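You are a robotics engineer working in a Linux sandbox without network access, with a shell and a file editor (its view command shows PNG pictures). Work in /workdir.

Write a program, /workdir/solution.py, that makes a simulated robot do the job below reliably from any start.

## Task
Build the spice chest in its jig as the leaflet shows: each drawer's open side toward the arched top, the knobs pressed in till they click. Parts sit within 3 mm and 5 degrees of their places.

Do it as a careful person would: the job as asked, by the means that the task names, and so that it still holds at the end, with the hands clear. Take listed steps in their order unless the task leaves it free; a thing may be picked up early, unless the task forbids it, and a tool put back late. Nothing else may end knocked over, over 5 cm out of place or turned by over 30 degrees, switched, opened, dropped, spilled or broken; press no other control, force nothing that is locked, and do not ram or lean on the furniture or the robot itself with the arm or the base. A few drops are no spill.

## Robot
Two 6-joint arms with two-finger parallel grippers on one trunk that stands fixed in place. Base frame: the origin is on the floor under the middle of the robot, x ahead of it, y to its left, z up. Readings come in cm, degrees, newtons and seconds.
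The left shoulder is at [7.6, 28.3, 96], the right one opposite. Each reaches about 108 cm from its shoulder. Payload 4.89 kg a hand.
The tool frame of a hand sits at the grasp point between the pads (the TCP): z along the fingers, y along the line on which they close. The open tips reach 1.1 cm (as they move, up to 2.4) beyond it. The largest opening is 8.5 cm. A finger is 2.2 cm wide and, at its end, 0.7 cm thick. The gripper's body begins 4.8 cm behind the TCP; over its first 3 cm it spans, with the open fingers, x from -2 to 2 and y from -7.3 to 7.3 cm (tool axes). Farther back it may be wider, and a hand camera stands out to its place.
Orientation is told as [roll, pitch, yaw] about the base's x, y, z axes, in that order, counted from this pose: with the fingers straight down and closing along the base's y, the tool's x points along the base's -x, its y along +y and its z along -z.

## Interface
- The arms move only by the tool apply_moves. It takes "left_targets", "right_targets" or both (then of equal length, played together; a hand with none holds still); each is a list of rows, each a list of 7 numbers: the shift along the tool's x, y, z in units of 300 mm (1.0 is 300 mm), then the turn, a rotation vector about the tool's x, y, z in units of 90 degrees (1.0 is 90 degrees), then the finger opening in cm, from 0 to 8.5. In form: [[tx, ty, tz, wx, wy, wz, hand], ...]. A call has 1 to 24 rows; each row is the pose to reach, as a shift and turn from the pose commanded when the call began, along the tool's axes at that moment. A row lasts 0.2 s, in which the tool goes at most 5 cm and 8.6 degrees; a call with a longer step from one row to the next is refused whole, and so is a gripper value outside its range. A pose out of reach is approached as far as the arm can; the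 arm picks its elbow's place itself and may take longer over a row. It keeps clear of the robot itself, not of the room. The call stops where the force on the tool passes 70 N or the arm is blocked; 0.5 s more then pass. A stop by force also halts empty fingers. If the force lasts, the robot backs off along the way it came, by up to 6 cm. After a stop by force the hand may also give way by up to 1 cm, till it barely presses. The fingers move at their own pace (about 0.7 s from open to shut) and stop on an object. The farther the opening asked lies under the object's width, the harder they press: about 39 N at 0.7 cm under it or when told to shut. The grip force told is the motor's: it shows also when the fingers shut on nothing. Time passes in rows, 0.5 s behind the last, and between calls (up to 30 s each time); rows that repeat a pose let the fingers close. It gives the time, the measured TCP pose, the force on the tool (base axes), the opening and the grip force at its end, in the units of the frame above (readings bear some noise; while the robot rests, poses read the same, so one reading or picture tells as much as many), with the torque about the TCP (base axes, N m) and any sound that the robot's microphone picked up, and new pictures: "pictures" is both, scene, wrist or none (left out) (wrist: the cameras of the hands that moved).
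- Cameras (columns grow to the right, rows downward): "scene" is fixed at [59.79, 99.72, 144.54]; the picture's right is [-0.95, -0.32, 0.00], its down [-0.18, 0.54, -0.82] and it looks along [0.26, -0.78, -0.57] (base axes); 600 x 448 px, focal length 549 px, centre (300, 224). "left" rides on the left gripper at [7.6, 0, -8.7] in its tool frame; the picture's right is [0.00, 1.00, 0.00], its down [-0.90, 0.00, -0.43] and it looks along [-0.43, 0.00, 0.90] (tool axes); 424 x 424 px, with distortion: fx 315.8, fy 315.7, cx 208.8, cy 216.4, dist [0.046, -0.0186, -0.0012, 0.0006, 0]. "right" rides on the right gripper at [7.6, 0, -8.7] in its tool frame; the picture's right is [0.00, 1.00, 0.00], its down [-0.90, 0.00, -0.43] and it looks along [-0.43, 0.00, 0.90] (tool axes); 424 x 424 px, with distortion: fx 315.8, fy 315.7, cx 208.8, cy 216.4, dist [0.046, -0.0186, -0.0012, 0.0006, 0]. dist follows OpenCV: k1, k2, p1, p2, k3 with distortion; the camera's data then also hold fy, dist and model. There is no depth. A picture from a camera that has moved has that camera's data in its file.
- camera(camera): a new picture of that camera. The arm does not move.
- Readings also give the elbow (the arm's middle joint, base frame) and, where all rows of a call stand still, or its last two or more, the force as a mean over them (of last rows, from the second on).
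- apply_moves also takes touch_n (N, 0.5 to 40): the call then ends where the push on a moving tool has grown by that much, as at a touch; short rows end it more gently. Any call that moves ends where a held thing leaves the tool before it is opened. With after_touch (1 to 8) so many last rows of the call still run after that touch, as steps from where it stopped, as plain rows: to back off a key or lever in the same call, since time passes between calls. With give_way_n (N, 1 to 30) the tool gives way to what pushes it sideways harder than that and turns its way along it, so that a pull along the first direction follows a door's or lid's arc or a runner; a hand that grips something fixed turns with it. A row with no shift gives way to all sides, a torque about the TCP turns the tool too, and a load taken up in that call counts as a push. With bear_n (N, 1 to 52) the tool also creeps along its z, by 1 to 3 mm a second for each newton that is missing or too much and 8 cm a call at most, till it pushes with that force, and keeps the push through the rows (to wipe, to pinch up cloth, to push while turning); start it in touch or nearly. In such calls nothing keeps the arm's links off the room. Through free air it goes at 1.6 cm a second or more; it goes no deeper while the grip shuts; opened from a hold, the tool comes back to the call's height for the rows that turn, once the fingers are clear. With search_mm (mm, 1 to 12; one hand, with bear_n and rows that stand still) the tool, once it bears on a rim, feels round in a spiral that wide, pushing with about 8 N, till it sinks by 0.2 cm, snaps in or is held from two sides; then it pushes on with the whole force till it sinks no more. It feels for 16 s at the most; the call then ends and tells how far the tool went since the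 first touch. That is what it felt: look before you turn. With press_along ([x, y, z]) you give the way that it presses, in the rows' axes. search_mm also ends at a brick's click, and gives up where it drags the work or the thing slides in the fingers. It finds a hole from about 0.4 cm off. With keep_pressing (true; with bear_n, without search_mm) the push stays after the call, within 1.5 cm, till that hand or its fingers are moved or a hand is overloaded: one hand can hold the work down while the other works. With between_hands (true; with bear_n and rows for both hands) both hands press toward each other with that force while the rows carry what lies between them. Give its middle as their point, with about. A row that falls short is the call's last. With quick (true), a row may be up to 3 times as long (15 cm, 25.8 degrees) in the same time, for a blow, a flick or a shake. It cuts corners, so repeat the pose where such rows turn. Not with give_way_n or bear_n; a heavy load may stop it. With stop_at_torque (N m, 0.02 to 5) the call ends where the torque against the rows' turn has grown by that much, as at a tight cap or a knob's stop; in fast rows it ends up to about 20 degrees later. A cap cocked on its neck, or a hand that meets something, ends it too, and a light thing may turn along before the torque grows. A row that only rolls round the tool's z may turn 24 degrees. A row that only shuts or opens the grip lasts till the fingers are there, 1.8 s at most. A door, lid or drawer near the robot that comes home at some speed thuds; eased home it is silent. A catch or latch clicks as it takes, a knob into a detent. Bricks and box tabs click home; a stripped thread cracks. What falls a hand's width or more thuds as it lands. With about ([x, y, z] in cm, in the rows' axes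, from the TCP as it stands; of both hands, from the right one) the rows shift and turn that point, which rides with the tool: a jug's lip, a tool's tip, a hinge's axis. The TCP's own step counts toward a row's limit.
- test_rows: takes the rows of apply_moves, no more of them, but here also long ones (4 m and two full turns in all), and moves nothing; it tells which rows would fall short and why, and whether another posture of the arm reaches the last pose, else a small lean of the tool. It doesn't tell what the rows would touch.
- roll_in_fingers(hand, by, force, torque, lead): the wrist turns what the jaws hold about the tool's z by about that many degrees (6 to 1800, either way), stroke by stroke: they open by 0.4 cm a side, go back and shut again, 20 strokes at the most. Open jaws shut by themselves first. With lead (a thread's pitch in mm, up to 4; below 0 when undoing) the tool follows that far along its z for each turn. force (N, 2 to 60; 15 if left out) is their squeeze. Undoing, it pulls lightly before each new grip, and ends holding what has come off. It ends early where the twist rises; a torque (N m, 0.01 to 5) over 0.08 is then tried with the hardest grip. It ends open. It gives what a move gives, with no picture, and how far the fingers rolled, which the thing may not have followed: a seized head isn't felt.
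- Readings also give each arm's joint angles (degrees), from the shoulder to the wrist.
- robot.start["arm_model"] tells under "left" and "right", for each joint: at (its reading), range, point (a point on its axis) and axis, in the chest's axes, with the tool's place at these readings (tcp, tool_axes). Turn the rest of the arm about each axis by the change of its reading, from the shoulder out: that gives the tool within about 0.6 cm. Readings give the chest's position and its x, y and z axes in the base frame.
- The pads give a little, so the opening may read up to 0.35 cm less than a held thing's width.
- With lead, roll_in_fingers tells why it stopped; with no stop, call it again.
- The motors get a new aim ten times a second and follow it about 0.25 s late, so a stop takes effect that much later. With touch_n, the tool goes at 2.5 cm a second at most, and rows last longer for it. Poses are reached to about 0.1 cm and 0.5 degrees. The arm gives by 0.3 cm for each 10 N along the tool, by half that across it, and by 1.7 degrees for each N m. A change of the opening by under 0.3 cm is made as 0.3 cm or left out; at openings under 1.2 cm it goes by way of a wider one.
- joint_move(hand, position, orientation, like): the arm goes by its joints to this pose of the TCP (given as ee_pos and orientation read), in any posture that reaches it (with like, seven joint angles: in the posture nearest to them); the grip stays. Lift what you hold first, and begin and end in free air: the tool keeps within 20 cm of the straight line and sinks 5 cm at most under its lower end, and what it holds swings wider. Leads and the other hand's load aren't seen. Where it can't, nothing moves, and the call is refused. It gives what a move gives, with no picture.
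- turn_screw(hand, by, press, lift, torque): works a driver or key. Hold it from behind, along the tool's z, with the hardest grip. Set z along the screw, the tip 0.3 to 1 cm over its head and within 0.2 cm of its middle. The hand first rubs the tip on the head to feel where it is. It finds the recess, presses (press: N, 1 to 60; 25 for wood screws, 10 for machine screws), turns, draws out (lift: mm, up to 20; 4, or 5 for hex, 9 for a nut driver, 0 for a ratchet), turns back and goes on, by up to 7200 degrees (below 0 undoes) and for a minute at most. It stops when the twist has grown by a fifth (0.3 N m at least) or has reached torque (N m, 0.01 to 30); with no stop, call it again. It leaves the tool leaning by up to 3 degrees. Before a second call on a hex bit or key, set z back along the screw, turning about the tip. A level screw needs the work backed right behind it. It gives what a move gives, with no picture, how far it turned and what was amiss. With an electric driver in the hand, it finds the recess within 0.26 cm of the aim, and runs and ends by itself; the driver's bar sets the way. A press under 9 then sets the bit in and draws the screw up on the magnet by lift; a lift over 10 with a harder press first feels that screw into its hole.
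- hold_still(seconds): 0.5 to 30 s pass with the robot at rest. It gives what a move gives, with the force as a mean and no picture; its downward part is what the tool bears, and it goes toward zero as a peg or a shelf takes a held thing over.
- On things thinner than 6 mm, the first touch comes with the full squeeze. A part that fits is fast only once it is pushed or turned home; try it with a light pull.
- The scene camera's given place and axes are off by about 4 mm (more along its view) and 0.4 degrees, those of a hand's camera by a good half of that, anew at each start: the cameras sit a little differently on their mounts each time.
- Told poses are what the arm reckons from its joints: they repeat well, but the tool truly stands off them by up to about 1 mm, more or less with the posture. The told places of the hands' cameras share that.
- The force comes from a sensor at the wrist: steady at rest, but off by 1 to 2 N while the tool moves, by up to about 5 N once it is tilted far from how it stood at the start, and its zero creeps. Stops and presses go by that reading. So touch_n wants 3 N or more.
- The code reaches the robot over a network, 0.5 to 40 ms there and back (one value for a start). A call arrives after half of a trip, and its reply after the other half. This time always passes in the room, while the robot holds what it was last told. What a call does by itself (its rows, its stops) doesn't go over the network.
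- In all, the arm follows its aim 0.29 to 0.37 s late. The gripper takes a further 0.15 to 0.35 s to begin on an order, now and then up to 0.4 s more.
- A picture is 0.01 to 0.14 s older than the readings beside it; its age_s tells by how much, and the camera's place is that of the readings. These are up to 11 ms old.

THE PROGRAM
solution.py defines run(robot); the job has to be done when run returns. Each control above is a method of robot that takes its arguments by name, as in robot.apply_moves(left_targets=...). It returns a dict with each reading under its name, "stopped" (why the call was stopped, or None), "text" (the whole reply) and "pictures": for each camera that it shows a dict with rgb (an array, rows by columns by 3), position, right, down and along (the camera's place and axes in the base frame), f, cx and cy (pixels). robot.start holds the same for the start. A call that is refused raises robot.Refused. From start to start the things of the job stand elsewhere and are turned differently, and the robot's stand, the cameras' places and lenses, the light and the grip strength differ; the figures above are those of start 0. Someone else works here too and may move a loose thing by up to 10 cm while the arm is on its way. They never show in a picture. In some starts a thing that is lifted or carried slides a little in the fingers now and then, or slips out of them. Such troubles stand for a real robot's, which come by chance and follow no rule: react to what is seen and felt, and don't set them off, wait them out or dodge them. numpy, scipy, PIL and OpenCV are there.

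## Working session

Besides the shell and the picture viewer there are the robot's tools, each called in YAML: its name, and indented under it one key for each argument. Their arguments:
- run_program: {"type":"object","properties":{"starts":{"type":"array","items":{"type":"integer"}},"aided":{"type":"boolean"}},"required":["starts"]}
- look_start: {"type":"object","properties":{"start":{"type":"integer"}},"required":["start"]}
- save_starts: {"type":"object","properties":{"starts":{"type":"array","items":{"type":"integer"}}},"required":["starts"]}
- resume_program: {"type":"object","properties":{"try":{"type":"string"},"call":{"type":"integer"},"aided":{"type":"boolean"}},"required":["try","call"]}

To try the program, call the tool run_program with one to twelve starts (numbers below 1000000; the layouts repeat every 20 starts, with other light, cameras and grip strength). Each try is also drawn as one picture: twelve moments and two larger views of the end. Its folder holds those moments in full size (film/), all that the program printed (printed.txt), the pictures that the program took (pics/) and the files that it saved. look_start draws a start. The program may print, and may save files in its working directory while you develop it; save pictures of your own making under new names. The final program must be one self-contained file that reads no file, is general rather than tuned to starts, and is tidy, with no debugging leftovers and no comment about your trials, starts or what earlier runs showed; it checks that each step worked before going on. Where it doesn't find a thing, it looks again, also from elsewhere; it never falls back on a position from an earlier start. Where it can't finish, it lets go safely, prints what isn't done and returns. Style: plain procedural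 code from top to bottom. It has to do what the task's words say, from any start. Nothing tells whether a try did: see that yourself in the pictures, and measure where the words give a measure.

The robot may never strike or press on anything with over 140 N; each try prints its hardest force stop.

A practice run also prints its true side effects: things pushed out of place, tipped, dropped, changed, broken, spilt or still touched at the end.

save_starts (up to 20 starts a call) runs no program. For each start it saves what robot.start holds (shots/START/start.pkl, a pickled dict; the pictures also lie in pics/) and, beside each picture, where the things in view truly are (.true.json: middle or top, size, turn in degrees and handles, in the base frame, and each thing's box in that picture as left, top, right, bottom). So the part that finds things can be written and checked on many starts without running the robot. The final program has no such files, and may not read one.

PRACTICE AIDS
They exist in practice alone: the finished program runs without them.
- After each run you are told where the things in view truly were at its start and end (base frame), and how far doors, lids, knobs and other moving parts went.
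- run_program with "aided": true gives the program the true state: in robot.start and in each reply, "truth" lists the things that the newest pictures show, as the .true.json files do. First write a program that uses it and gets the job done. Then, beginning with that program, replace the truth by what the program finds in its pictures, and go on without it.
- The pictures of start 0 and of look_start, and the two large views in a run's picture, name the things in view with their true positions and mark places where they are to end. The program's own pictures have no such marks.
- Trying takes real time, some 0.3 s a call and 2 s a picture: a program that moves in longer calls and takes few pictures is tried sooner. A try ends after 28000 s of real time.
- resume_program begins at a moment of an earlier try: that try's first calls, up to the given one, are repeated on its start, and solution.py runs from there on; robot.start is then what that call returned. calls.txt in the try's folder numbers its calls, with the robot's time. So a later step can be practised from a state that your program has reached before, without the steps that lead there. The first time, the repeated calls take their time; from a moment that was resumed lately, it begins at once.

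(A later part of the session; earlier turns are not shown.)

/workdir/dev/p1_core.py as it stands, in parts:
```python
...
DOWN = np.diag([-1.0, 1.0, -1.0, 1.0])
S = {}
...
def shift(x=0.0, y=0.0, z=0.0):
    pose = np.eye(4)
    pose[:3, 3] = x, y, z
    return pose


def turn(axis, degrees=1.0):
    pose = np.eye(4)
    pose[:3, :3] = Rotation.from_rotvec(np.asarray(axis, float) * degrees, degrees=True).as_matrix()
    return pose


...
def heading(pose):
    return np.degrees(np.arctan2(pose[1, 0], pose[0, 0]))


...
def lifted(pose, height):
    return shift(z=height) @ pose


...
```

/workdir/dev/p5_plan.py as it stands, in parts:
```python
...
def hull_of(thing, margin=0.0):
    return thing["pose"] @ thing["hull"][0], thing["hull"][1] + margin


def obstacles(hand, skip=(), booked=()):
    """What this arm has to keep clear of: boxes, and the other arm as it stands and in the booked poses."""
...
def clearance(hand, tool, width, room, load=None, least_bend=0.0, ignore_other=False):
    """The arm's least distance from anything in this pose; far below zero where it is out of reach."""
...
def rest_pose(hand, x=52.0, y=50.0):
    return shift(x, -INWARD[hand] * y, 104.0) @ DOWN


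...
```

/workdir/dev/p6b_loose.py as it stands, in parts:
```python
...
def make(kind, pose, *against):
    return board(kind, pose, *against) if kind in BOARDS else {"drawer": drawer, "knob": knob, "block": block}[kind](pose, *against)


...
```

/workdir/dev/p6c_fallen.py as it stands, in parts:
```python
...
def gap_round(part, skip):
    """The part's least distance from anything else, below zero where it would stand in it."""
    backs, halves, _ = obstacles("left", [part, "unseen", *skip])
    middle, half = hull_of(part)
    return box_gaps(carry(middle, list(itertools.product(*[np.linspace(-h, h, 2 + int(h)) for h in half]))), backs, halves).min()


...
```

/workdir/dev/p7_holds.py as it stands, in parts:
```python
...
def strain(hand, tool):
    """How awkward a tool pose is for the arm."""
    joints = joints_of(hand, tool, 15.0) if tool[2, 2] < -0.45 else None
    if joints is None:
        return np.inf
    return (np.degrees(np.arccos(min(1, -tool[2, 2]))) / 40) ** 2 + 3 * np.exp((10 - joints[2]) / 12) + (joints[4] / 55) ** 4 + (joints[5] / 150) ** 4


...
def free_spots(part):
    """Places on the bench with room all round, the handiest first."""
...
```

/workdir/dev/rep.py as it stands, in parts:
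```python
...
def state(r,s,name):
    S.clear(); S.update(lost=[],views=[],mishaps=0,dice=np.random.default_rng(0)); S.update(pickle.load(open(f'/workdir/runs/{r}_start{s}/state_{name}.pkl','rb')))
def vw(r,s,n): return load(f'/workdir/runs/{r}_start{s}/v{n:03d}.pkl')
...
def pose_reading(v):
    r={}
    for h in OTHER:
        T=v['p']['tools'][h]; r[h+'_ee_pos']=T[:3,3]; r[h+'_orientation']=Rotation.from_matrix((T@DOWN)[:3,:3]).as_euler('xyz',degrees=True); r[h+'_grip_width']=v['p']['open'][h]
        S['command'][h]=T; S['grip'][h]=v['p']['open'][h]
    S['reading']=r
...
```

```bash
cd /workdir/dev; cat p6_survey.py p6b_loose.py
```

```text
# ---------------------------------------------------------------- finding the jig, the rack and the leaflet

BENCH = 74.0
MAP_STEP, MAP_X, MAP_Y = 0.25, (54.0, 122.0), (-72.0, 76.0)


def map_points(height):
    xs, ys = np.arange(*MAP_X, MAP_STEP), np.arange(*MAP_Y, MAP_STEP)
    return np.stack([*np.meshgrid(xs, ys, indexing="ij"), np.zeros((len(xs), len(ys))) + height], -1)


def visible(view, points, screens=()):
    pixels = project(view, points)
    camera = camera_pose(view)
    inside = np.all((pixels > 2) & (pixels < np.array(view["rgb"].shape[1::-1]) - 3), -1)
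    inside &= (points - camera[:3, 3]) @ camera[:3, 2] > 2.0
    inside[inside] = ~hidden(camera[:3, 3], points[inside], [*view["blockers"], *screens], 0.15)
    return inside, pixels


def tints(view):
    """The picture's colours as multiples of the bench top's colour, which is the commonest one on the bench."""
    if "tints" not in view:
        rgb = cv2.GaussianBlur(view["rgb"], (0, 0), 0.7) + 4.0
        coarse = cv2.blur(rgb, (4, 4))[::4, ::4].reshape(-1, 3)
        rows, columns = np.mgrid[0:rgb.shape[0]:4, 0:rgb.shape[1]:4]
        spots = on_level(view, np.c_[columns.ravel(), rows.ravel()], BENCH)
        coarse = coarse[(spots[:, 0] > 60) & (spots[:, 0] < 104) & (coarse[:, 1] > 75) & (coarse[:, 0] < 1.25 * coarse[:, 1])]
        hues = np.log(coarse[:, ::2] / coarse[:, 1:2])
        for hue in hues[::40]:
            alike = np.linalg.norm(hues - hue, axis=1) < 0.03
            if alike.sum() > S["bench"][view["name"]][0]:
                S["bench"][view["name"]] = alike.sum(), np.median(coarse[alike], 0)
        view["tints"] = rgb / S["bench"][view["name"]][1]
    return view["tints"]


def shows(view, kind):
    """Where the picture has the colour of this kind of thing."""
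    red, green, blue = np.moveaxis(tints(view), 2, 0)
    if kind == "drawer":
        light = red > min(1.27, 235 / S["bench"][view["name"]][1][0])
        return (light | (red > 1.12 * blue)) & (red < 1.23 * green) & (green < 1.3 * blue)
    if kind == "knob":
        return (green < 0.64) & (red > 1.23 * green) & (red < 1.56 * green)
    glaring = (view["rgb"][..., 0] > 250) & (green < 0.92) & (green > 1.3 * blue)
    if kind == "block":
        return (green > 0.6) & (green > 1.18 * blue) & (red < 1.45 * green) & ~glaring
    return (red > 1.55 * green) & (red > 0.6) | glaring


def level_map(views, kind, height, screens=()):
    """1 where all pictures that see a spot of a level plane show the kind's colour there, else -1; 0 where unseen."""
    points = map_points(height)
    level = np.full(points.shape[:2], 2.0, np.float32)
    for view in views:
        seen, pixels = visible(view, points, screens)
        level[seen] = np.minimum(level[seen], 2 * sample(shows(view, kind).astype(np.float32), pixels[seen]) - 1)
    return level * (level < 2)


def best_match(level, pattern, reach, yaws):
    """The place and turn at which a pattern (a function of x and y) agrees best with a level map."""
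    steps = np.arange(-reach, reach + 0.01, MAP_STEP)
    grid = np.stack(np.meshgrid(steps, steps, indexing="ij"), -1)
    best = (-1.0, None)
    for yaw in yaws:
        local = grid @ turn(Z, yaw)[:2, :2]
        kernel = pattern(local[..., 0], local[..., 1]).astype(np.float32)
        _, score, _, (j, i) = cv2.minMaxLoc(cv2.filter2D(level, -1, kernel / np.abs(kernel).sum(), borderType=cv2.BORDER_CONSTANT))
        if score > best[0]:
            best = score, shift(MAP_X[0] + i * MAP_STEP, MAP_Y[0] + j * MAP_STEP) @ turn(Z, yaw)
    return best


def back_pattern(x, y):
    inside = ((np.abs(x) < 7.9) & (np.abs(y) < 12.95)) | (((x - 7.9) / 4.2) ** 2 + (y / 8.0) ** 2 < 1)
    return np.where(inside, 1.0, -2.0 * ((np.abs(x - 1) < 11.5) & (np.abs(y) < 15.0)))


def rack_pattern(x, y):
    pattern = np.zeros_like(x)
    for slot, kind in enumerate(RACK_ORDER):
        off, beyond = np.abs(x - (slot - 3) * RACK_PITCH), np.abs(y) - BOARDS[kind][0]
        pattern += np.where((off < 0.5) & (beyond < 0), 1.0, -0.4 * ((off < RACK_PITCH / 2) & (beyond < 3)))
    return pattern


def match_rack(views, jig):
    level = level_map(views, "side", BENCH + RACK_FLOOR + 7.4)
    level[np.linalg.norm(map_points(0)[..., :2] - jig[:2, 3], axis=2) < 14] = 0
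    score, rack = best_match(level, rack_pattern, 20.0, range(-180, 180, 2))
    return score, lifted(rack, BENCH)


def find_jig_and_rack():
    """Looks over the bench from above till both show."""
    views = []
    for y, yaw in ((8, -15), (38, 0), (-12, -30), (55, 10), (22, 30)):
        view = look_at("left", (85.0, y, 78.0), 46.0, (yaw,), (25, 35, 45))
        views += [view] if view else []
        if len(views) < 2:
            continue
        jig_score, jig = best_match(level_map(views, "back", BENCH + BACK_TOP), back_pattern, 19.0, range(-180, 180, 4))
        rack_score, rack = match_rack(views, jig)
        dbg("survey", jig_score, jig[:2, 3], heading(jig), rack_score, rack[:2, 3], heading(rack))  #DBG
        if jig_score > 0.6 and rack_score > 0.35:
            return views, lifted(jig, BENCH + BACK_TOP), rack
    raise Trouble("the jig and the rack were not found")


def find_leaflet(views, jig):
    """Finds the white sheet that leans back behind the jig, and books the room that it takes up."""
    lean, white = shift(z=1.3) @ turn(Y, -60.0), (0.2, 0.3, 0.5)
    edges = rim(carry(lean, oblong(0, 29.6, -20.8, 20.8, 0)), lean[:3, 2], white, white, 1.0)
    sheet = {"kind": "leaflet", "edges": edges, "boxes": [], "spread": spread(1.5, 1.5, 0.3, 0.1, 0.5, 3.0)}
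    poses = [lifted(jig, -BACK_TOP) @ shift(20, y) @ turn(Z, yaw) for y in range(-18, 19, 6) for yaw in range(-15, 16, 2)]
    search(views, sheet, [], poses, (8 * jig[:3, 0], 3 * jig[:3, 1]), 0.5)
    fit(views, [sheet], (6, 4, 3, 2), loose=1.0)
    dbg("leaflet", (inverse(jig) @ sheet["pose"])[:3, 3], heading(sheet["pose"]), sheet["score"])  #DBG
    if sheet["score"] < 0.65:
        return False
    S["fixtures"]["leaflet"] = box((-1.6, -21.5, -9.0), (30.2, 21.5, 0.3), sheet["pose"] @ lean)
    S["fixtures"]["stand"] = box((-0.5, -21.5, 0), (24.0, 21.5, 1.5), sheet["pose"])
    return True


def calibrate(hand, back, views):
    """Learns how a hand's camera truly sits, from the back board seen with the wrist turned several ways."""
    middle = back["pose"][:3, 3]
    toward = bearing(hand, middle)
    for turned, distance in ((-85, 28), (-30, 24), (25, 30), (85, 28)):
        view = look_at(hand, middle, distance, (toward + turned,), (25, 35, 45, 55), (0, 20 * np.sign(-turned), 35 * np.sign(-turned)))
        views += [view] if view else []
    fit(views, [back], (12, 10, 8, 6, 5, 4, 3, 2, 2, 1.5), mounts=tuple(sorted({view["name"] for view in views})))
    dbg("calibrate", hand, len(views), back["pose"][:3, 3], rotvec(back["pose"]), back["score"], S["mount"][hand][:3, 3], rotvec(S["mount"][hand]))  #DBG
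    return back["score"] > 0.8


def stand_boards(views, rack):
    """Fits the boards to the rack's pictures, each with its slots toward the side that fits better."""
    boards = [board(kind, rack @ shift((slot - 3) * RACK_PITCH, 0, RACK_FLOOR + BOARDS[kind][2]) @ turn(Z, 90))
              for slot, kind in enumerate(RACK_ORDER)]
    base = {"pose": rack, "boxes": [RACK]}
    for yaws, far, grain in (((-3, -1.5, 0, 1.5, 3), 1.2, 0.18), ((-0.7, 0, 0.7), 0.27, 0.09)):
        for part in boards:
            poses = [part["pose"] @ turn(Z, yaw + flip) for yaw in yaws for flip in (0, 180)]
            search(views, part, [base] + [other for other in boards if other is not part], poses, (0.75 * far * rack[:3, 0], far * rack[:3, 1]), grain)
    fit(views, boards, (3, 2, 1.5), [base])
    dbg("boards", np.array([b["score"] for b in boards]))  #DBG
    return boards


def survey():
    S["fixtures"].update(bench=box((59.5, -130, 0), (200, 130, BENCH)), unseen=box((59.5, -130, 0), (200, 130, BENCH + 11)),
                         leaflet=box((0, -130, -60), (32, 130, 0), shift(96, 0, BENCH) @ turn(Y, -60)))
    views, jig, rack = find_jig_and_rack()
    back = back_board(jig)
    back["spread"] = spread(1.0, 1.0, 0.001, 0.02, 0.02, 3.0)
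    fit(views, [back], (8, 6, 4, 3), loose=3.0)
    S["fixtures"]["unseen"] = box((59.5, -130, 0), (200, 130, BENCH + 9))
    fronts = []
    for y in (0, 12, -12):
        front = look_at("left", carry(back["pose"], (24, y, 8)), 52.0, (0, -20), (48,))
        fronts += [front] if front else []
        if find_leaflet(views + fronts, back["pose"]):
            break
    for view in views:
        view["nudge"] = np.eye(4)
    for hand in ("left", "right"):
        if not calibrate(hand, back, views) and not calibrate(hand, back, views):
            raise Trouble("the cameras do not agree on the back board")
    travel("right", rest_pose("right"))
    back["spread"] = spread(0.01, 0.01, 0.01, 0.01, 0.01, 0.03)
    S["back"] = back
    S["fixtures"].update({name: box(low, high, back["pose"]) for name, (low, high) in JIG.items()})
    views = views[:2]
    for turns, distance in (((-90, 0), 30.0), ((-75, 20), 34.0), ((-100, -30), 38.0)):
        axis = heading(rack) if abs(heading(rack)) < 90 else wrap(heading(rack) + 180)
        close = [look_at("left", carry(rack, (0, 0, 8)), distance, (axis + turned,), (25, 35), (0, -np.sign(turned) * 15)) for turned in turns]
        close = [view for view in close if view]
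        views += close
        rack = match_rack(views, jig)[1]
        boards = stand_boards(close, rack)
        if min(part["score"] for part in boards) > 0.6:
            break
    else:
        raise Trouble("the boards in the rack were not made out")
    S["things"] += boards
    rack[:2, 3] = boards[3]["pose"][:2, 3]
    S["fixtures"]["rack"] = rack @ RACK[0], RACK[1]


# ---------------------------------------------------------------- finding loose parts

KIT = {"block": 1, "drawer": 6, "knob": 6}


def make(kind, pose, *against):
    return board(kind, pose, *against) if kind in BOARDS else {"drawer": drawer, "knob": knob, "block": block}[kind](pose, *against)


def rests(kind):
    """The ways in which a part lies on level ground, in groups of one height, the usual one first."""
    if kind == "knob":
        return [(1.2, [shift(z=1.0) @ turn(Y, 90), shift(z=1.07) @ turn(Y, 74), shift(z=2.5), shift(z=0.7) @ turn(Y, 180)])]
    if kind == "block":
        return [(BLOCK[2], [shift(z=BLOCK[2])])]
    if kind == "drawer":
        x, y, z = DRAWER[0], DRAWER[1], DRAWER[2] / 2
        groups = ((z, [np.eye(4), turn(X, 180)]), (y, [turn(X, 90), turn(X, -90)]), (x, [turn(Y, 90), turn(Y, -90)]))
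        return [(2 * half, [shift(z=half) @ way @ shift(z=z) for way in ways]) for half, ways in groups]
    _, half, height = BOARDS[kind]
    return [(2 * half, [shift(z=half) @ turn(X, way) @ shift(z=height / 2) for way in (90, -90)])]


def loose(kind=None):
    return [thing for thing in S["things"] if "place" not in thing and kind in (None, thing["kind"])]


def ground(points, things):
    """The height of whatever lies under these points: the bench, a level fixture or one of the things."""
    heights = np.full(points.shape[:-1], BENCH)
    for pose, half in [*(b for name, b in S["fixtures"].items() if name != "unseen"), *map(hull_of, things)]:
        if pose[2, 2] > 0.999:
            over = np.all(np.abs(carry(inverse(pose), points)[..., :2]) < half[:2], -1)
            heights[over] = np.maximum(heights[over], pose[2, 3] + half[2])
    return heights


def around(thing):
    """All else that may screen the thing from a camera."""
    fixtures = {"pose": np.eye(4), "boxes": [b for name, b in S["fixtures"].items() if name in ("leaflet", "rack")]}
    return [fixtures, S["back"]] + [other if other["kind"] in BOARDS else dict(other, boxes=[other["hull"]])
                                    for other in S["things"] if other is not thing]


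def spun(thing, degrees):
    """The thing's pose turned about the upright through its middle, or through a knob's head."""
    pivot = shift(*(thing["pose"] if thing["kind"] == "knob" else hull_of(thing)[0])[:3, 3])
    return pivot @ turn(Z, degrees) @ inverse(pivot) @ thing["pose"]


def refit(views, thing, far=0.6, turns=(-8, -4, 0, 4, 8), least=40):
    """Fits a loose thing to the pictures near where it is thought to lie. Returns whether it is there."""
    others, before = around(thing), thing["pose"]
    search(views, thing, others, [spun(thing, degrees) for degrees in turns], (far * X, far * Y), 0.15)
    height, tilt = (0.05, 0.3) if len(views) < 2 else (0.15, 1.0)
    tilt = 8.0 if thing["kind"] == "knob" else tilt
    thing["spread"] = spread(0.5, 0.5, height, tilt, tilt, 6.0, inverse(thing["pose"]))
    fit(views, [thing], (3, 2, 1.5), others, loose=0.1 * len(views))
    if thing["score"] > 0.57 and thing["seen"] > least:
        return True
    thing["pose"] = before
    return False


def opens(views, thing, normal, inner, outer, limit):
    """Votes on whether a face has an opening, in which its inner points look darker than its outer ones."""
    votes, points = 0, carry(thing["pose"], [inner, outer])
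    for view in views:
        seen, pixels = visible(view, points, boxes_of(around(thing)))
        if seen.all(0).sum() > 3 and unit(camera_pose(view)[:3, 3] - points[0].mean(0)) @ thing["pose"][:3, :3] @ normal > 0.27:
            inside, outside = sample(view["rgb"], pixels[:, seen.all(0)])[..., 2] + 1.0
            votes += 1 if np.median(inside / outside) < limit else -1
    return votes


def orient(views, thing):
    """Turns a drawer's pose so that its hole and its open side are where they show, and notes the axis still in doubt."""
    _, y, height = DRAWER
    votes = sum(end * opens(views, thing, end * Z, circle(0, 0, z, 0.1), circle(0, 0, z, 0.9), 0.75) for end, z in ((1, 0), (-1, -height)))
    if votes < 0:
        thing["pose"] = thing["pose"] @ shift(z=-height) @ turn(Y, 180)
    if votes == 0 and thing.get("doubt", 2) == 2:
        thing["doubt"] = 2
        return
    strips = {side: [[(x, side * y, z) for x in np.linspace(-2.4, 2.4, 9)] for z in (-1.7, -0.7)] for side in (1, -1)}
    votes = sum(side * opens(views, thing, side * Y, *strips[side], 0.83) for side in strips)
    thing["pose"] = thing["pose"] @ turn(Z, 180 * (votes < 0))
    thing["doubt"] = None if votes or thing.get("doubt", 2) is None else 1


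def overlap(thing, other):
    """Whether the two would stand in one another."""
    a, b = ((body["pose"] if body["kind"] == "knob" else hull_of(body)[0])[:3, 3] for body in (thing, other))
    return any(np.all(np.abs(carry(inverse(middle), point)) < half + 0.3) for point, (middle, half) in ((a, hull_of(other)), (b, hull_of(thing))))


def find_loose(views, kind):
    """Adds the things of this kind that show in the pictures and are not known yet."""
    radius, far, grain, yaws = {"knob": (0.8, 0.8, 0.2, range(0, 360, 15)), "drawer": (2.2, 2.4, 0.4, range(0, 180, 10))}.get(
        kind, (3.2, 4.0, 0.5, range(0, 180, 4)))
    points = map_points(0.0)
    floor = ground(points, [thing for thing in S["things"] if "place" in thing or thing["kind"] == "block"])
    screens = [S["fixtures"]["leaflet"]] + [hull_of(thing) for thing in S["things"] if thing["kind"] != kind]
    steps = np.arange(-4.5, 4.6, MAP_STEP)
    away = np.hypot(*np.meshgrid(steps, steps))
    disc, ring = (part / part.sum() for part in (away < radius + 0.1, (away > 3.0) & (away < 4.5)))
    for height, ways in rests(kind):
        cuts = [level_map(views, kind, floor + part * height, screens) > 0 for part in ((1.0,) if kind == "knob" else (1.0, 0.6, 0.2))]
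        level = np.mean(cuts, 0, np.float32) * cuts[0] * (points[..., 0] > 60)
        level = cv2.GaussianBlur(cv2.filter2D(level, -1, disc - ring * (kind == "knob")), (0, 0), 0.8 * radius)
        for _ in range(16):
            for known in S["things"]:
                middle, half = hull_of(known)
                if known["kind"] == kind or kind == "drawer":
                    over = np.abs(carry(inverse(middle), points + middle[2, 3] * Z)) - half
                    level[np.all(over < 0.6 * radius, -1)] = -1
            i, j = np.unravel_index(np.argmax(level), level.shape)
            if level[i, j] < 0.45 or not missing(kind):
                break
            level[np.linalg.norm(points - points[i, j], axis=2) < 1.4 * radius] = -1
            spot = shift(*points[i, j, :2], floor[i, j])
            seeing = [view for view in views if visible(view, lifted(spot, height)[None, :3, 3])[0][0]]
            thing = make(kind, spot)
            others = around(thing)
            poses = [spot @ turn(Z, yaw) @ way for way in ways[:None if kind == "knob" else 1] for yaw in yaws[:1 if kind == "knob" and abs(way[2, 2]) > 0.9 else None]]
            search(seeing, thing, others, poses, (far * X, far * Y), grain)
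            if kind != "knob":
                search(seeing, thing, others, [spun(thing, yaw) for yaw in (-4, -2, 0, 2, 4)], (0.3 * X, 0.3 * Y), 0.15)
            if kind == "drawer":
                orient(seeing, thing)
            found = refit(seeing, thing, 0.15, (0,), 40 if kind == "knob" else 100)
            dbg("find", kind, found, thing["score"], thing["seen"], len(seeing), thing["pose"][:3, 3], heading(thing["pose"]), thing["pose"][2, 2])  #DBG
            if found and not any(overlap(thing, known) for known in S["things"]):
                S["things"].append(thing)


def update(views):
    """Brings what is known of the loose things up to date with these pictures."""
    for thing in loose():
        if thing["kind"] in KIT:
            seeing = [view for view in views if visible(view, hull_of(thing)[0][None, :3, 3], boxes_of(around(thing)))[0][0]]
            if seeing and not refit(seeing, thing) and thing["seen"] > 60:
                dbg("gone", thing["kind"], thing["pose"][:3, 3], thing["score"], thing["seen"])  #DBG
                forget(thing)
    for kind in KIT:
        if missing(kind):
            find_loose(views, kind)
    for thing in loose("drawer"):
        orient(views, thing)


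def missing(kind):
    return KIT.get(kind, RACK_ORDER.count(kind)) - sum(thing["kind"] == kind for thing in S["things"])


def forget(thing):
    S["things"] = [other for other in S["things"] if other is not thing]


def lose(part):
    if not any(part is held for held in S["held"].values()):
        forget(part)
        S["lost"].append(part)


def look_over(kinds):
    """Looks over the bench from one place after another, till all things of these kinds are found."""
    views = []
    for hand, x, y, yaw in (("right", -10, -8, 30), ("right", 10, -20, 30), ("right", 12, -42, -10), ("right", -8, -42, -10),
                            ("left", -12, 8, -30), ("right", 20, -30, 0), ("left", -4, -25, -50), ("right", 0, -30, 60),
                            ("right", 4, -40, -50), ("left", 8, 5, -20), ("left", 0, 35, 0), ("right", 0, 0, 45)):
        view = look_at(hand, carry(S["back"]["pose"], (x, y, 0)), 42.0, (yaw,), (30, 40, 50) if len(views) < 4 else (15, 28, 40, 50))
        views += [view] if view else []
        if len(views) >= 4:
            update(views[-4:])
            if not any(missing(kind) for kind in kinds):
                break


def find_again(views, part):
    """Finds the part afresh in the pictures; what was known of it stays only if it fits better. None if it doesn't show."""
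    forget(part)
    known, middle = list(S["things"]), hull_of(part)[0][:3, 3]
    update(views)
    fresh = [thing for thing in loose(part["kind"]) if not any(thing is old for old in known)]
    if refit(views, part) and all(part["score"] > thing["score"] + 0.05 for thing in S["things"] if overlap(part, thing) and thing["kind"] == part["kind"]):
        for thing in fresh:
            if overlap(part, thing):
                forget(thing)
        S["things"].append(part)
        if part["kind"] == "drawer":
            orient(views, part)
        return part
    return min(fresh, key=lambda thing: np.linalg.norm(hull_of(thing)[0][:3, 3] - middle), default=None)


def inspect(part):
    """Takes close pictures of the part till they settle how it lies, and returns it as found."""
    middle, kind = hull_of(part)[0][:3, 3], part["kind"]
    views, found = [], None
    for _ in range(4):
        axis = part["pose"][:3, 2 if kind == "knob" or found and part["doubt"] == 2 else 1]
        if kind == "knob":
            wish = (lambda sight: 2 * abs(sight[2] - 0.65) + abs(sight @ axis)) if views else (lambda sight: 2 * (1 - sight[2]))
        else:
            wish = lambda sight: 3 * max(0.0, 0.6 - abs(sight @ axis)) + 2 * abs(sight[2] - 0.75)
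        view = look_closely(middle, wish, views, [hull_of(thing) for thing in S["things"] if thing is not part])
        if view is None:
            break
        views.append(view)
        found = find_again(views, part)
        if found:
            part = found
            if np.linalg.norm(hull_of(part)[0][:3, 3] - middle) > 4.0:
                middle, views = hull_of(part)[0][:3, 3], []
            elif len(views) > 1 if kind == "knob" else part["doubt"] is None:
                break
        elif len(views) > 1:
            break
    if not found:
        lose(part)
        raise Trouble(f"the {kind} was not made out where it lay")
    return part
```

```bash
cd /workdir/dev; cat p6c_fallen.py; cat dbg.py drop.py stop.py safe.py; cat sum.sh lg.sh; cat rep.py
```

```text
# ---------------------------------------------------------------- finding fallen parts

def new_segments(view, kind):
    """Straight edges in the picture that border on this kind's colour and belong to nothing known, as pairs of pixels."""
    known = np.zeros(view["rgb"].shape[:2], np.uint8)
    for thing in (S["back"], *S["things"]):
        columns, rows = outline_of(view, thing, boxes_of(around(thing) if "hull" in thing else S["things"]))[1].round().astype(int).T
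        known[rows, columns] = 1
    wanted = cv2.dilate(shows(view, kind).astype(np.uint8), np.ones((7, 7))) > cv2.dilate(known, np.ones((5, 5)))
    detector = cv2.createLineSegmentDetector(cv2.LSD_REFINE_STD, 0.8, 0.8, 1.0)
    found = [detector.detect(view["rgb"][..., colour].astype(np.uint8))[0] for colour in (0, 2)]
    ends = np.vstack([np.zeros((0, 4))] + [lines.reshape(-1, 4) for lines in found if lines is not None]).reshape(-1, 2, 2)
    along = np.linspace(ends[:, 0], ends[:, 1], 12, axis=1)
    return ends[(np.linalg.norm(ends[:, 0] - ends[:, 1], axis=1) > 16) & (sample(wanted.astype(np.float32), along).mean(1) > 0.5)]


def new_lines(views, kind):
    """The lines in space on which such edges of several pictures agree, as pairs of ends, the best borne out first."""
    segments, lines = [new_segments(view, kind) for view in views], [np.zeros((0, 2, 3))]
    for (a, first), (b, second) in itertools.permutations([pair for pair in zip(views, segments) if len(pair[1])], 2):
        origin, ways, others = camera_pose(a)[:3, 3], rays(a, first).reshape(-1, 2, 3), rays(b, second).reshape(-1, 2, 3)
        planes = np.cross(others[:, 0], others[:, 1])
        depths = (planes @ (camera_pose(b)[:3, 3] - origin)) / (ways @ planes.T + 1e-9)
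        lines.append((origin + ways[:, :, None] * depths[..., None]).transpose(0, 2, 1, 3).reshape(-1, 2, 3))
    lines = np.vstack(lines)
    lengths = np.linalg.norm(lines[:, 0] - lines[:, 1], axis=1)
    lines = lines[np.all(np.abs(lines[..., 2] - BENCH - 9.0) < 9.3, 1) & (lengths > 2.5) & (lengths < 24.0)]
    lines = lines[box_gaps(lines.mean(1), np.array([inverse(S["fixtures"]["leaflet"][0])]), np.array([S["fixtures"]["leaflet"][1]])) > 0]
    points, votes = np.linspace(lines[:, 0], lines[:, 1], 12, axis=1), np.zeros(len(lines))
    for view, ends in zip(views, segments):
        drawn = cv2.polylines(np.zeros(view["rgb"].shape[:2], np.uint8), list((ends * 8).astype(np.int32)), False, 255, 2, cv2.LINE_AA, 3)
        votes += sample(drawn / np.float32(255), project(view, points)).mean(1)
    chosen = []
    for k in np.argsort(-(votes - 1.7) * np.sqrt(np.linalg.norm(lines[:, 0] - lines[:, 1], axis=1)))[:200]:
        if all(np.linalg.norm(np.cross(lines[k] - a, unit(b - a)), axis=1).max() > 0.6 for a, b in chosen):
            chosen.append(lines[k])
    return chosen[:10]


def frame(point, way):
    """A pose at the point with its x axis along the way."""
    pose = shift(*point)
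    pose[:3, :3] = Rotation.align_vectors(way, X)[0].as_matrix()
    return pose


def in_any_light(kind, pose):
    """A part whose faces may be lit in any way."""
    part = make(kind, pose)
    part["edges"][:, 12:] = EITHER * 2
    return part


def gap_round(part, skip):
    """The part's least distance from anything else, below zero where it would stand in it."""
    backs, halves, _ = obstacles("left", [part, "unseen", *skip])
    middle, half = hull_of(part)
    return box_gaps(carry(middle, list(itertools.product(*[np.linspace(-h, h, 2 + int(h)) for h in half]))), backs, halves).min()


def along_lines(views, body):
    """The likeliest poses of a plain box of the body's size that has one of its long edges on a new line."""
    (middle, half), others = body["hull"], around(body)
    x, y, z = half
    edges = np.vstack([prism(np.array(oblong(-x, x, -y, y, 0))[:, :2], 2 * z, EITHER, 0.35), rim(oblong(-x, x, -y, y, -2 * z)[::-1], -Z, EITHER, EITHER, 0.35)])
    edges[:, 12:] = EITHER * 2
    plain, guesses = dict(body, edges=edges, boxes=[body["hull"]]), []
    axes = np.eye(4) if x > z else turn(Y, 90)
    size = np.abs(axes[:3, :3] @ half)
    for a, b in new_lines(views, body["kind"]):
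        slide = unit(b - a) * (max(size[0] - np.linalg.norm(a - b) / 2, 0.0) + 0.5)
        for way, roll in itertools.product((a - b, b - a), range(0, 360, 10)):
            poses = [frame((a + b) / 2, way) @ turn(X, roll + more) @ shift(0, *size[1:]) @ axes @ inverse(middle) for more in (0, 5)]
            if (poses[0] @ middle)[2, 3] - np.abs(poses[0][2, :3]) @ half > BENCH - 1.5:
                guesses.append((search(views, plain, others, poses, (slide,), 0.2).max(), plain["pose"]))
    return [pose for _, pose in sorted(guesses, key=lambda guess: -guess[0])[:24]]


def find_fallen(views, kind, last):
    """Adds a board or a drawer that shows in any pose at all. Of turns that look alike, that nearest to its last pose is taken."""
    body = in_any_light(kind, last)
    middle, others, fits = body["hull"][0], around(body), []
    for pose, flip in itertools.product([last] + along_lines(views, body), (np.eye(4), turn(X, 180), turn(Y, 180), turn(Z, 180))):
        part = dict(body, pose=pose @ middle @ flip @ inverse(middle), spread=spread(1, 1, 1, 8, 8, 8), fallen=True)
        fit([dict(view) for view in views], [part], (4, 3, 2, 1.5), others, loose=0.2)
        if part["score"] > 0.62 and part["seen"] > 120 and gap_round(part, ("rack", "back")) > -0.6:
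            fits.append(((part["score"] - 0.3 - apart(part["pose"], last)[1] / 3000) * np.sqrt(part["seen"]), part))
    if fits:
        part = max(fits, key=lambda entry: entry[0])[1]
        dbg("fallen", kind, part["score"], part["seen"], hull_of(part)[0][:3, 3], part["pose"][:3, 2], heading(part["pose"]))  #DBG
        S["things"].append(part)
        if kind == "drawer":
            orient(views, part)
import pickle, time
np.set_printoptions(precision=2,suppress=True,linewidth=200)
_n=[0]
_log=open('log.txt','w')
def dbg(*a):
    def f(x):
        if isinstance(x,(float,np.floating)): return f'{x:.2f}'
        if isinstance(x,(list,tuple)): return '('+' '.join(map(f,x))+')'
        return str(x)
    print(f"{S['reading']['time']:.0f}s p{_n[0]}",*map(f,a),flush=True,file=_log)
def keep(view,picture):
    _n[0]+=1
    p=dict(picture); p['hand']=view['name']; p['tools']={k:tool_pose(k) for k in OTHER}; p['open']={k:opening(k) for k in OTHER}
    p['mount']=dict(S['mount']); p['things']=[(t['kind'],t['pose']) for t in S['things']]; p['back']=S['back']['pose'] if 'back' in S else None
    pickle.dump(p,open(f'v{_n[0]:03d}.pkl','wb')); view['n']=_n[0]
def checkpoint(name):
    pickle.dump({k:v for k,v in S.items() if k not in('robot','reading')},open(f'state_{name}.pkl','wb'))
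    dbg('CHECKPOINT',name)
def restore(robot,f):
    S.update(pickle.load(open(f,'rb'))); S['robot']=robot; S['reading']=robot.start
def attempt0(step,*a):
    for k in range(4):
        try: return step(*a)
        except Trouble as t:
            dbg('TROUBLE',t,S['reading']['stopped'])
            if any(p is not None for p in S['held'].values()): raise
    raise Trouble('gave up')
# dev only: lets a part fall at a chosen moment, so that the recovery can be practised
_play=play
_D={'rows':0,'done':0}
def _plan_drop():
    rng=np.random.default_rng(int(abs(S['robot'].start['left_ee_pos'][0]*1000+S['robot'].start['right_ee_pos'][1]*100))+SALT)
    return int(rng.choice(DROP_PARTS)), int(rng.integers(*DROP_ROWS))
def play(hand,poses,**o):
    if 'plan' not in _D: _D['plan']=_plan_drop(); dbg('DROP PLAN',_D['plan'])
    k,r=_D['plan']; part=S['held'][hand]
    moving=apart(poses[-1],S['command'][hand])[0]>0.5
    if part is None or _D['done'] or len(S['placed'])<k or not moving: return _play(hand,poses,**o)
    if _D['rows']+len(poses)<=r:
        _D['rows']+=len(poses); return _play(hand,poses,**o)
    n=max(0,r-_D['rows']); _D['done']=1
    poses=(poses+poses[-1:]*4)[:n+4]; w=opening(hand)+0.5
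    if len(poses)>24: _play(hand,poses[:-24]); poses=poses[-24:]
    steps=[inverse(S['command'][hand])@p for p in poses]
    rows=[[*(s[:3,3]/30),*(rotvec(s)/90),min(8.5,w) if i>=len(steps)-4 else 0.0] for i,s in enumerate(steps)]
    S['reading']=S['robot'].apply_moves(**{hand+'_targets':np.array(rows).tolist()}); S['command'][hand]=poses[-1]
    part['pose']=tool_pose(hand)@inverse(part['grasp'])
    dbg('DROPPED',part['kind'],S['reading'].get('heard'),tool_pose(hand)[:3,3])
    raise Trouble('a part slipped out of the fingers')
SALT=1; DROP_PARTS=range(7); DROP_ROWS=(7,30)
_next=next_step
def next_step():
    if S['lost'] and 'n' not in _D: _D['n']=len(S['placed']); checkpoint('lost')
    if 'n' in _D and len(S['placed'])>_D['n'] and all(p['sure'] for p in S['placed'].values()): raise RuntimeError('RECOVERED')
    return _next()
_run=run
def run(robot):
    try: _run(robot)
    except BaseException as e:
        import traceback
        dbg('CRASH',repr(e)); traceback.print_exc(file=open('tb.txt','w'))
for d in /workdir/runs/$1_start*; do n=$(basename $d); echo "== $n: $(grep -c CHECKPOINT $d/log.txt) steps $(tail -1 $d/log.txt | cut -c1-70) $(grep -c 'probe [1-9]' $d/log.txt) reprobes $(grep -c ' press ' $d/log.txt) presses $(grep -c 'plan rough' $d/log.txt) rough $(grep -c 'via \[' $d/log.txt) via"; sh /workdir/dev/lg.sh $n | grep "TROUBLE\|LOST\|probe [3-9]\|EVENT\|seek" | grep -v "EVENT snap" | sed 's/stopped in row.*//; s/ None$//' | cut -c1-130 | head -${2:-8}; done
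# lg.sh run [from-pattern] [to-pattern]: log without the noise
grep -v "find .* False" /workdir/runs/$1/log.txt | sed 's/  */ /g; s/\[ /[/g; s/ \]/]/g' | awk -v a="${2:-.}" -v b="${3:-zzzz}" '$0~a{f=1} f{print} f&&$0~b{exit}' | cut -c1-${W:-190}
exec(open('/workdir/dev/sim.py').read())
def dbg(*a):
    def f(x):
        if isinstance(x,(float,np.floating)): return f'{x:.2f}'
        if isinstance(x,(list,tuple)): return '('+' '.join(map(f,x))+')'
        return str(x)
    if not QUIET[0]: print(*map(f,a))
QUIET=[False]
def state(r,s,name):
    S.clear(); S.update(lost=[],views=[],mishaps=0,dice=np.random.default_rng(0)); S.update(pickle.load(open(f'/workdir/runs/{r}_start{s}/state_{name}.pkl','rb')))
def vw(r,s,n): return load(f'/workdir/runs/{r}_start{s}/v{n:03d}.pkl')
def crop(v,bodies,pt,half=45,sc=4):
    im=draw(v,bodies,sc); c=423-project(v,np.array([pt]))[0]; x,y=np.clip(c,half,424-half).astype(int)
    return im[(y-half)*sc:(y+half)*sc,(x-half)*sc:(x+half)*sc]
def pose_reading(v):
    r={}
    for h in OTHER:
        T=v['p']['tools'][h]; r[h+'_ee_pos']=T[:3,3]; r[h+'_orientation']=Rotation.from_matrix((T@DOWN)[:3,:3]).as_euler('xyz',degrees=True); r[h+'_grip_width']=v['p']['open'][h]
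        S['command'][h]=T; S['grip'][h]=v['p']['open'][h]
    S['reading']=r
def held_from(v,kind,hand,against):
    T=v['p']['tools'][hand]
    p=min([p for k,p in v['p']['things'] if k==kind],key=lambda p:np.linalg.norm(p[:3,3]-T[:3,3]))
    part=make(kind,p,against); part['grasp']=inverse(p)@T; S['held'][hand]=part; return part
```

```bash
cd /workdir/dev; W=170 sh lg.sh 029_start75 100 300; echo; W=170 sh lg.sh 029_start78 240 330; echo;  W=170 sh lg.sh 029_start68 100 330; ls /workdir/ /workdir/*/029* | head -60
```

```text
240s p43 lifted None 0.99 [-0.01 -0.2 -1.4]
248s p43 DROPPED end None [84.75 20.98 93.97]
248s p43 TROUBLE a part slipped out of the fingers None
251s p43 LOST end 0.00 [84.76 21.02 94.] [84.77 21.02 95.]
251s p43 CHECKPOINT lost
267s p46 PLACED end [-5.8 0.] 0.12 798.00 [0.07 -0.17 0.2] [-0.14 0.05 -0.12]
267s p46 fallen end 0.81 878.00 [91. 30.21 81.27] [-0.99 -0.11 0.03] 96.92
267s p46 seek end True 3
267s p46 plan rough end left [87.42 29.83 81.4] 5.26 7.20
286s p47 before pick end left 0.95 137.00 [0.06 0.07 -0.] [-0.02 0.13 -0.11]
292s p47 gripped 7.19 [-0.39 0.69 0.11] [-0.15 -0.04 0.02] [-0.05 -0.03 0.02]
297s p47 lifted None 7.19 [-0.39 0.55 -2.12]
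297s p47 hand over left 3.29 [0.62 0. -0.67] [-0.26 0. -0.97] (1.06 3.68)
310s p48 before pick end right 0.93 149.00 [0.11 0.06 -0.02] [-0.46 -0.39 0.26]
315s p48 gripped 0.99 [0.6 -2.2 -0.34] [0.03 -0.03 0.07] [0.04 -0.04 -0.04]
324s p48 TROUBLE there is no room to put the end down None
326s p48 TROUBLE there is no room to put the end down None
327s p48 TROUBLE there is no room to put the end down None
329s p48 TROUBLE there is no room to put the end down None
331s p48 TROUBLE there is no room to put the end down None
332s p48 TROUBLE there is no room to put the end down None
334s p48 TROUBLE there is no room to put the end down None
336s p48 TROUBLE there is no room to put the end down None
338s p48 TROUBLE there is no room to put the end down None
338s p48 CRASH Trouble('there is no room to put the end down')

100s p18 gripped 0.99 [-0.62 0.63 0.26] [-0.12 -0.05 0.01] [-0.02 -0.02 0.]
106s p18 lifted None 0.99 [-0.53 -0.1 -0.64]
109s p18 EVENT None stopped in row 14 (left hand): the held thing left the tool; the commanded pose is now the measured one [85.09 22.65 88.5] 0.00
109s p18 TROUBLE a part slipped out of the fingers stopped in row 14 (left hand): the held thing left the tool; the commanded pose is now the measured one
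111s p18 LOST side 0.00 [85.08 22.65 88.47] [85.08 22.65 89.97]
114s p18 CHECKPOINT lost
130s p21 PLACED side [0. 11.65] 0.89 697.00 [0.03 -0. -0.03] [0.04 -0.06 -0.03]
130s p21 seek side True 3
141s p23 PLACED side [0. 11.65] 0.91 548.00 [0.01 -0.02 -0.06] [0.05 -0.08 -0.09]
141s p23 CHECKPOINT 1
141s p23 CRASH RuntimeError('RECOVERED')
/workdir/:
__pycache__
dev
pics
runs
shots
solution.py
start0

/workdir/runs/029_start62:
calls.txt
film
film.png
log.txt
pics
printed.txt
solution.py
state_1.pkl
state_2.pkl
state_3.pkl
state_4.pkl
state_lost.pkl
state_survey.pkl
tb.txt
v001.pkl
v002.pkl
v003.pkl
v004.pkl
v005.pkl
v006.pkl
v007.pkl
v008.pkl
v009.pkl
v010.pkl
v011.pkl
v012.pkl
v013.pkl
v014.pkl
v015.pkl
v016.pkl
v017.pkl
v018.pkl
v019.pkl
v020.pkl
v021.pkl
v022.pkl
v023.pkl
v024.pkl
v025.pkl
v026.pkl
v027.pkl
v028.pkl
v029.pkl
v030.pkl
v031.pkl
v032.pkl
v033.pkl
v034.pkl
v035.pkl
v036.pkl
```

```bash
cd /workdir/dev; W=170 sh lg.sh 029_start75 DROP.PLAN zzz | tail -32; cat sim.py | head -60; cat /tmp/t15.py
```

```text
101s p18 gripped 0.99 [-0.19 0.08 0.63] [-0.07 0.01 -0.01] [0.03 0.01 -0.04]
106s p18 lifted None 0.99 [0. -0.34 -0.46]
112s p18 DROPPED side None [85.02 17.42 86.91]
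112s p18 TROUBLE a part slipped out of the fingers None
114s p18 LOST side 0.00 [85.02 17.42 86.91] [85.02 17.42 88.41]
118s p18 CHECKPOINT lost
133s p21 PLACED side [0. 11.65] 0.13 844.00 [0.17 0.1 0.57] [0.69 -0.13 -0.13]
133s p21 fallen side 0.82 640.00 [85.19 14.02 76.83] [0.01 1. -0.] -0.38
133s p21 seek side True 3
133s p21 plan rough side left [85.22 17.97 76.82] 4.36 7.90
151s p22 before pick side left 0.98 145.00 [0.02 -0.04 0.] [0.02 0.14 0.02]
157s p22 gripped 7.91 [-0.53 0.17 2.62] [0.04 0.15 -0.1] [0.02 0.02 0.03]
162s p22 lifted None 7.91 [-0.47 0.11 -0.22]
162s p22 hand over left 3.39 [6.17 0. -2.74] [-0.87 0. -0.5] (2.12 6.64)
173s p23 before pick side right 1.00 59.00 [-0.15 -0.03 -0.01] [0.1 0.01 -0.06]
179s p23 gripped 0.99 [1.14 -1.47 -0.61] [0.15 0.22 -0.04] [-0.01 -0.04 -0.02]
199s p23 put down False [65.72 37.5 79.16] [0.01 0.06 0.05] [2.43 0.15 -0.98]
222s p26 PLACED side [0. 11.65] 0.68 60.00 [0.18 0.01 0.57] [0.11 0.09 -0.07]
222s p26 fallen side 0.96 921.00 [70.15 41.95 77.94] [0. -0. 1.] -135.04
222s p26 seek side True 3
222s p26 grasp side tilt 0 offset 0 depth 1.50 flip 180 lean 0
242s p27 before pick side left 1.00 141.00 [-0. -0.01 0.01] [0.03 -0.01 0.11]
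247s p27 gripped 0.99 [-0.27 -0.24 1.07] [0.09 -0.01 0.01] [0.03 -0.01 -0.05]
253s p27 lifted None 0.99 [-0.09 -0.04 0.03]
265s p29 held 0.84 380.00 [-0.05 0.12 0.04] [0.02 -0.23 -0.03] 0.84 0.84 ()
268s p31 held 0.75 395.00 [0.01 -0.03 0.01] [0.07 0.16 -0.01] 0.83 0.83 ()
268s p31 aim off [-0.06 -0.03 0.] [-0.03 -0.18 0.15] seat [-0. 11.65 7.2]
272s p31 probe 0 None [0.24 -0.03 0.1] 0.06 [-0.02 -0.01 -0.03] [-0.03 -0.18 0.15]
274s p31 down False [-0.04 -0.01 -0.02] [0.23 -0.04 0.14] [-0.01 0.1 -0.02]
278s p33 PLACED side [0. 11.65] 0.89 473.00 [-0. 0.03 0.01] [-0.11 -0.06 0.08]
278s p33 CHECKPOINT 1
278s p33 CRASH RuntimeError('RECOVERED')
# offline world from the truth files
exec(open('/workdir/dev/off.py').read())
for f in sorted(glob.glob('/workdir/dev/p[5-9]*_*.py')): exec(open(f).read())
import json,time,types
def dbg(*a): pass
def truth(s):
    T={}
    for f in glob.glob(f'/workdir/shots/{s}/pics/*.true.json'):
        for t in json.load(open(f))['things']: T[(t['name'],tuple(t['centre']))]=t
    return list(T.values())
def world(s,jy,leaf=(20,0)):
    st=pickle.load(open(f'/workdir/shots/{s}/start.pkl','rb'))
    begin(types.SimpleNamespace(start=st))
    S['command']['right']=rest_pose('right')
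    back=back_board(shift(85,jy,BENCH+BACK_TOP)); S['back']=back
    K={'divider':'divider','side board':'side','end board':'end','notched shelf board':'shelf'}
    for t in truth(s):
        c=t['centre']
        if t['name'] in K: S['things'].append(board(K[t['name']],shift(c[0],c[1],t['foot_top_z'][1])@turn(Z,t['yaw'])))
        if t['name']=='spice drawer': S['things'].append(drawer(shift(c[0],c[1],81.2)@turn(Z,t['yaw'])))
    S['fixtures'].update(bench=box((59.5,-130,0),(200,130,BENCH)),jig=box((-10.6,-16,-BACK_TOP),(12.5,16,-1.5),back['pose']),back=box((-9.4,-14.4,-BACK_TOP),(12.2,14.4,0),back['pose']),
       leaflet=box((-1.6,-21.5,-9),(30.2,21.5,.3),shift(85+leaf[0],jy+leaf[1],75.3)@turn(Y,-60)))
def jig_y(s):
    v=startview(s,'scene'); S.setdefault('mount',{}); 
    m=is_wood(v)
    sc,j=best_match(level_map([v],[m],76.3),back_pattern,19.0,(0,))
    return j[1,3]
exec(open('/workdir/dev/rep.py').read())
import re
def take(hand,part,grasp,width,place=None,*a):
    T=part['pose']@grasp; print('   take',hand,'direct' if place is not None else 'aside','stand' if can_stand(grasp) else 'OVER',grasp[:3,3].round(1),'w',width,'tilt',round(np.degrees(np.arccos(-T[2,2]))))
for a in sys.argv[1:]:
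    r,s=a.split(':'); state(r,s,'lost'); QUIET[0]=True
    ns=[int(x) for x in re.findall(r'\d+',[l for l in open(f'/workdir/runs/{r}_start{s}/log.txt') if 'VIEWS' in l][0].split('VIEWS')[1])]
    vs=[vw(r,s,n) for n in ns[:3]]; part=S['lost'][0]; kind=part['kind']; t0=time.time()
    find_in_place(vs,kind)
    if not missing(kind): print(s,kind,'in place',round(S['things'][-1]['score'],2)); continue
    find_fallen(vs,kind,part['pose']); f=S['things'][-1]; print(s,kind,round(f['score'],2),hull_of(f)[0][:3,3].round(1),f'{time.time()-t0:.0f}s'); t0=time.time()
    try: fetch_board(kind,open_places()[1])
    except Trouble as t: print('   ',t)
    print(f'   {time.time()-t0:.0f}s')
```

```bash
cd /workdir/dev; cat > /tmp/t16.py <<'E'
exec(open('/workdir/dev/rep.py').read())
state('029','78','lost'); v=vw('029','78',48); pose_reading(v)
T=v['p']['tools']['right']
p=[p for k,p in v['p']['things'] if k=='end' and p[2,3]>90][0]
part=make('end',p); S['things'].append(part); part['grasp']=shift(0.62,0,-0.67)@turn(Y,15)@DOWN; part['offered']=True
S['command']['left']=rest_pose('left'); S['held']['right']=part; S['reading']['right_grip_width']=1.0
print('jig',S['back']['pose'][:3,3], 'rack',S['fixtures']['rack'][0][:3,3], heading(S['fixtures']['rack'][0]))
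for t in S['things']: print(t['kind'],t['pose'][:3,3].round(0),end='; ')
print()
sp=free_spots(part); print(np.array(sp)[:,:2].round(0).tolist())
hanging=shift(z=7.2); room=obstacles('right')
for spot in sp:
    out=[]
    for yaw in range(-180,180,15):
        pose=shift(*spot)@turn(Z,yaw)@hanging; lying=dict(part,pose=pose); middle,half=hull_of(lying)
        c=strain('right',pose@part['grasp'])
        out.append('r' if c==np.inf else 'e' if middle[0,3]-np.abs(middle[0,:3])@half<=62 else 'g' if gap_round(lying,('bench',part))<=2 else 'c' if clearance('right',lifted(pose@part['grasp'],.3),2.4,room,ignore_other=True)<=0 else 'O')
    print(spot[:2].round(0),''.join(out))
E
python3 /tmp/t16.py
```

```text
jig [85.009 11.119 76.338] rack [87.176 43.51  75.15 ] -4.0
divider [75. 44. 82.]; side [85. 23. 84.]; divider [83. 44. 82.]; side [85. -1. 84.]; shelf [95. 43. 82.]; end [91. 11. 84.]; block [ 70. -17.  76.]; drawer [103.  -5.  81.]; drawer [ 97. -36.  81.]; drawer [ 83. -37.  81.]; drawer [108. -28.  81.]; drawer [ 83. -14.  81.]; drawer [ 97. -19.  81.]; knob [68.  6. 75.]; knob [71. 18. 75.]; knob [65. -9. 75.]; knob [62.  8. 75.]; knob [ 83. -26.  75.]; knob [73. -5. 75.]; end [75. -2. 99.]; 
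[[70.0, 32.0], [70.0, 23.0], [79.0, 32.0], [67.0, 41.0], [88.0, 32.0], [67.0, 50.0], [67.0, 11.0], [73.0, 56.0], [82.0, 56.0], [100.0, 32.0], [91.0, 53.0], [67.0, 62.0], [70.0, -1.0], [88.0, 62.0], [100.0, 53.0], [97.0, 62.0]]
[70. 32.] rrergrrrrrrrrrrrrrrrrrrr
[70. 23.] eeregggggerrrrrrrrrrrree
[79. 32.] rrrrrrrrrrrrrrrrrrrrrrrr
[67. 41.] rrrrrrrrrrrrrrrrrrrrrrrr
[88. 32.] rrrrrrrrrrrrrrrrrrrrrrrr
[67. 50.] rrrrrrrrrrrrrrrrrrrrrrrr
[67. 11.] eereegggeeeeeeeeegggeeee
[73. 56.] rrrrrrrrrrrrrrrrrrrrrrrr
[82. 56.] rrrrrrrrrrrrrrrrrrrrrrrr
[100.  32.] rrrrrrrrrrrrrrrrrrrrrrrr
[91. 53.] rrrrrrrrrrrrrrrrrrrrrrrr
[67. 62.] rrrrrrrrrrrrrrrrrrrrrrrr
[70. -1.] eeregggggeeeeeeegggggeee
[88. 62.] rrrrrrrrrrrrrrrrrrrrrrrr
[100.  53.] rrrrrrrrrrrrrrrrrrrrrrrr
[97. 62.] rrrrrrrrrrrrrrrrrrrrrrrr
```

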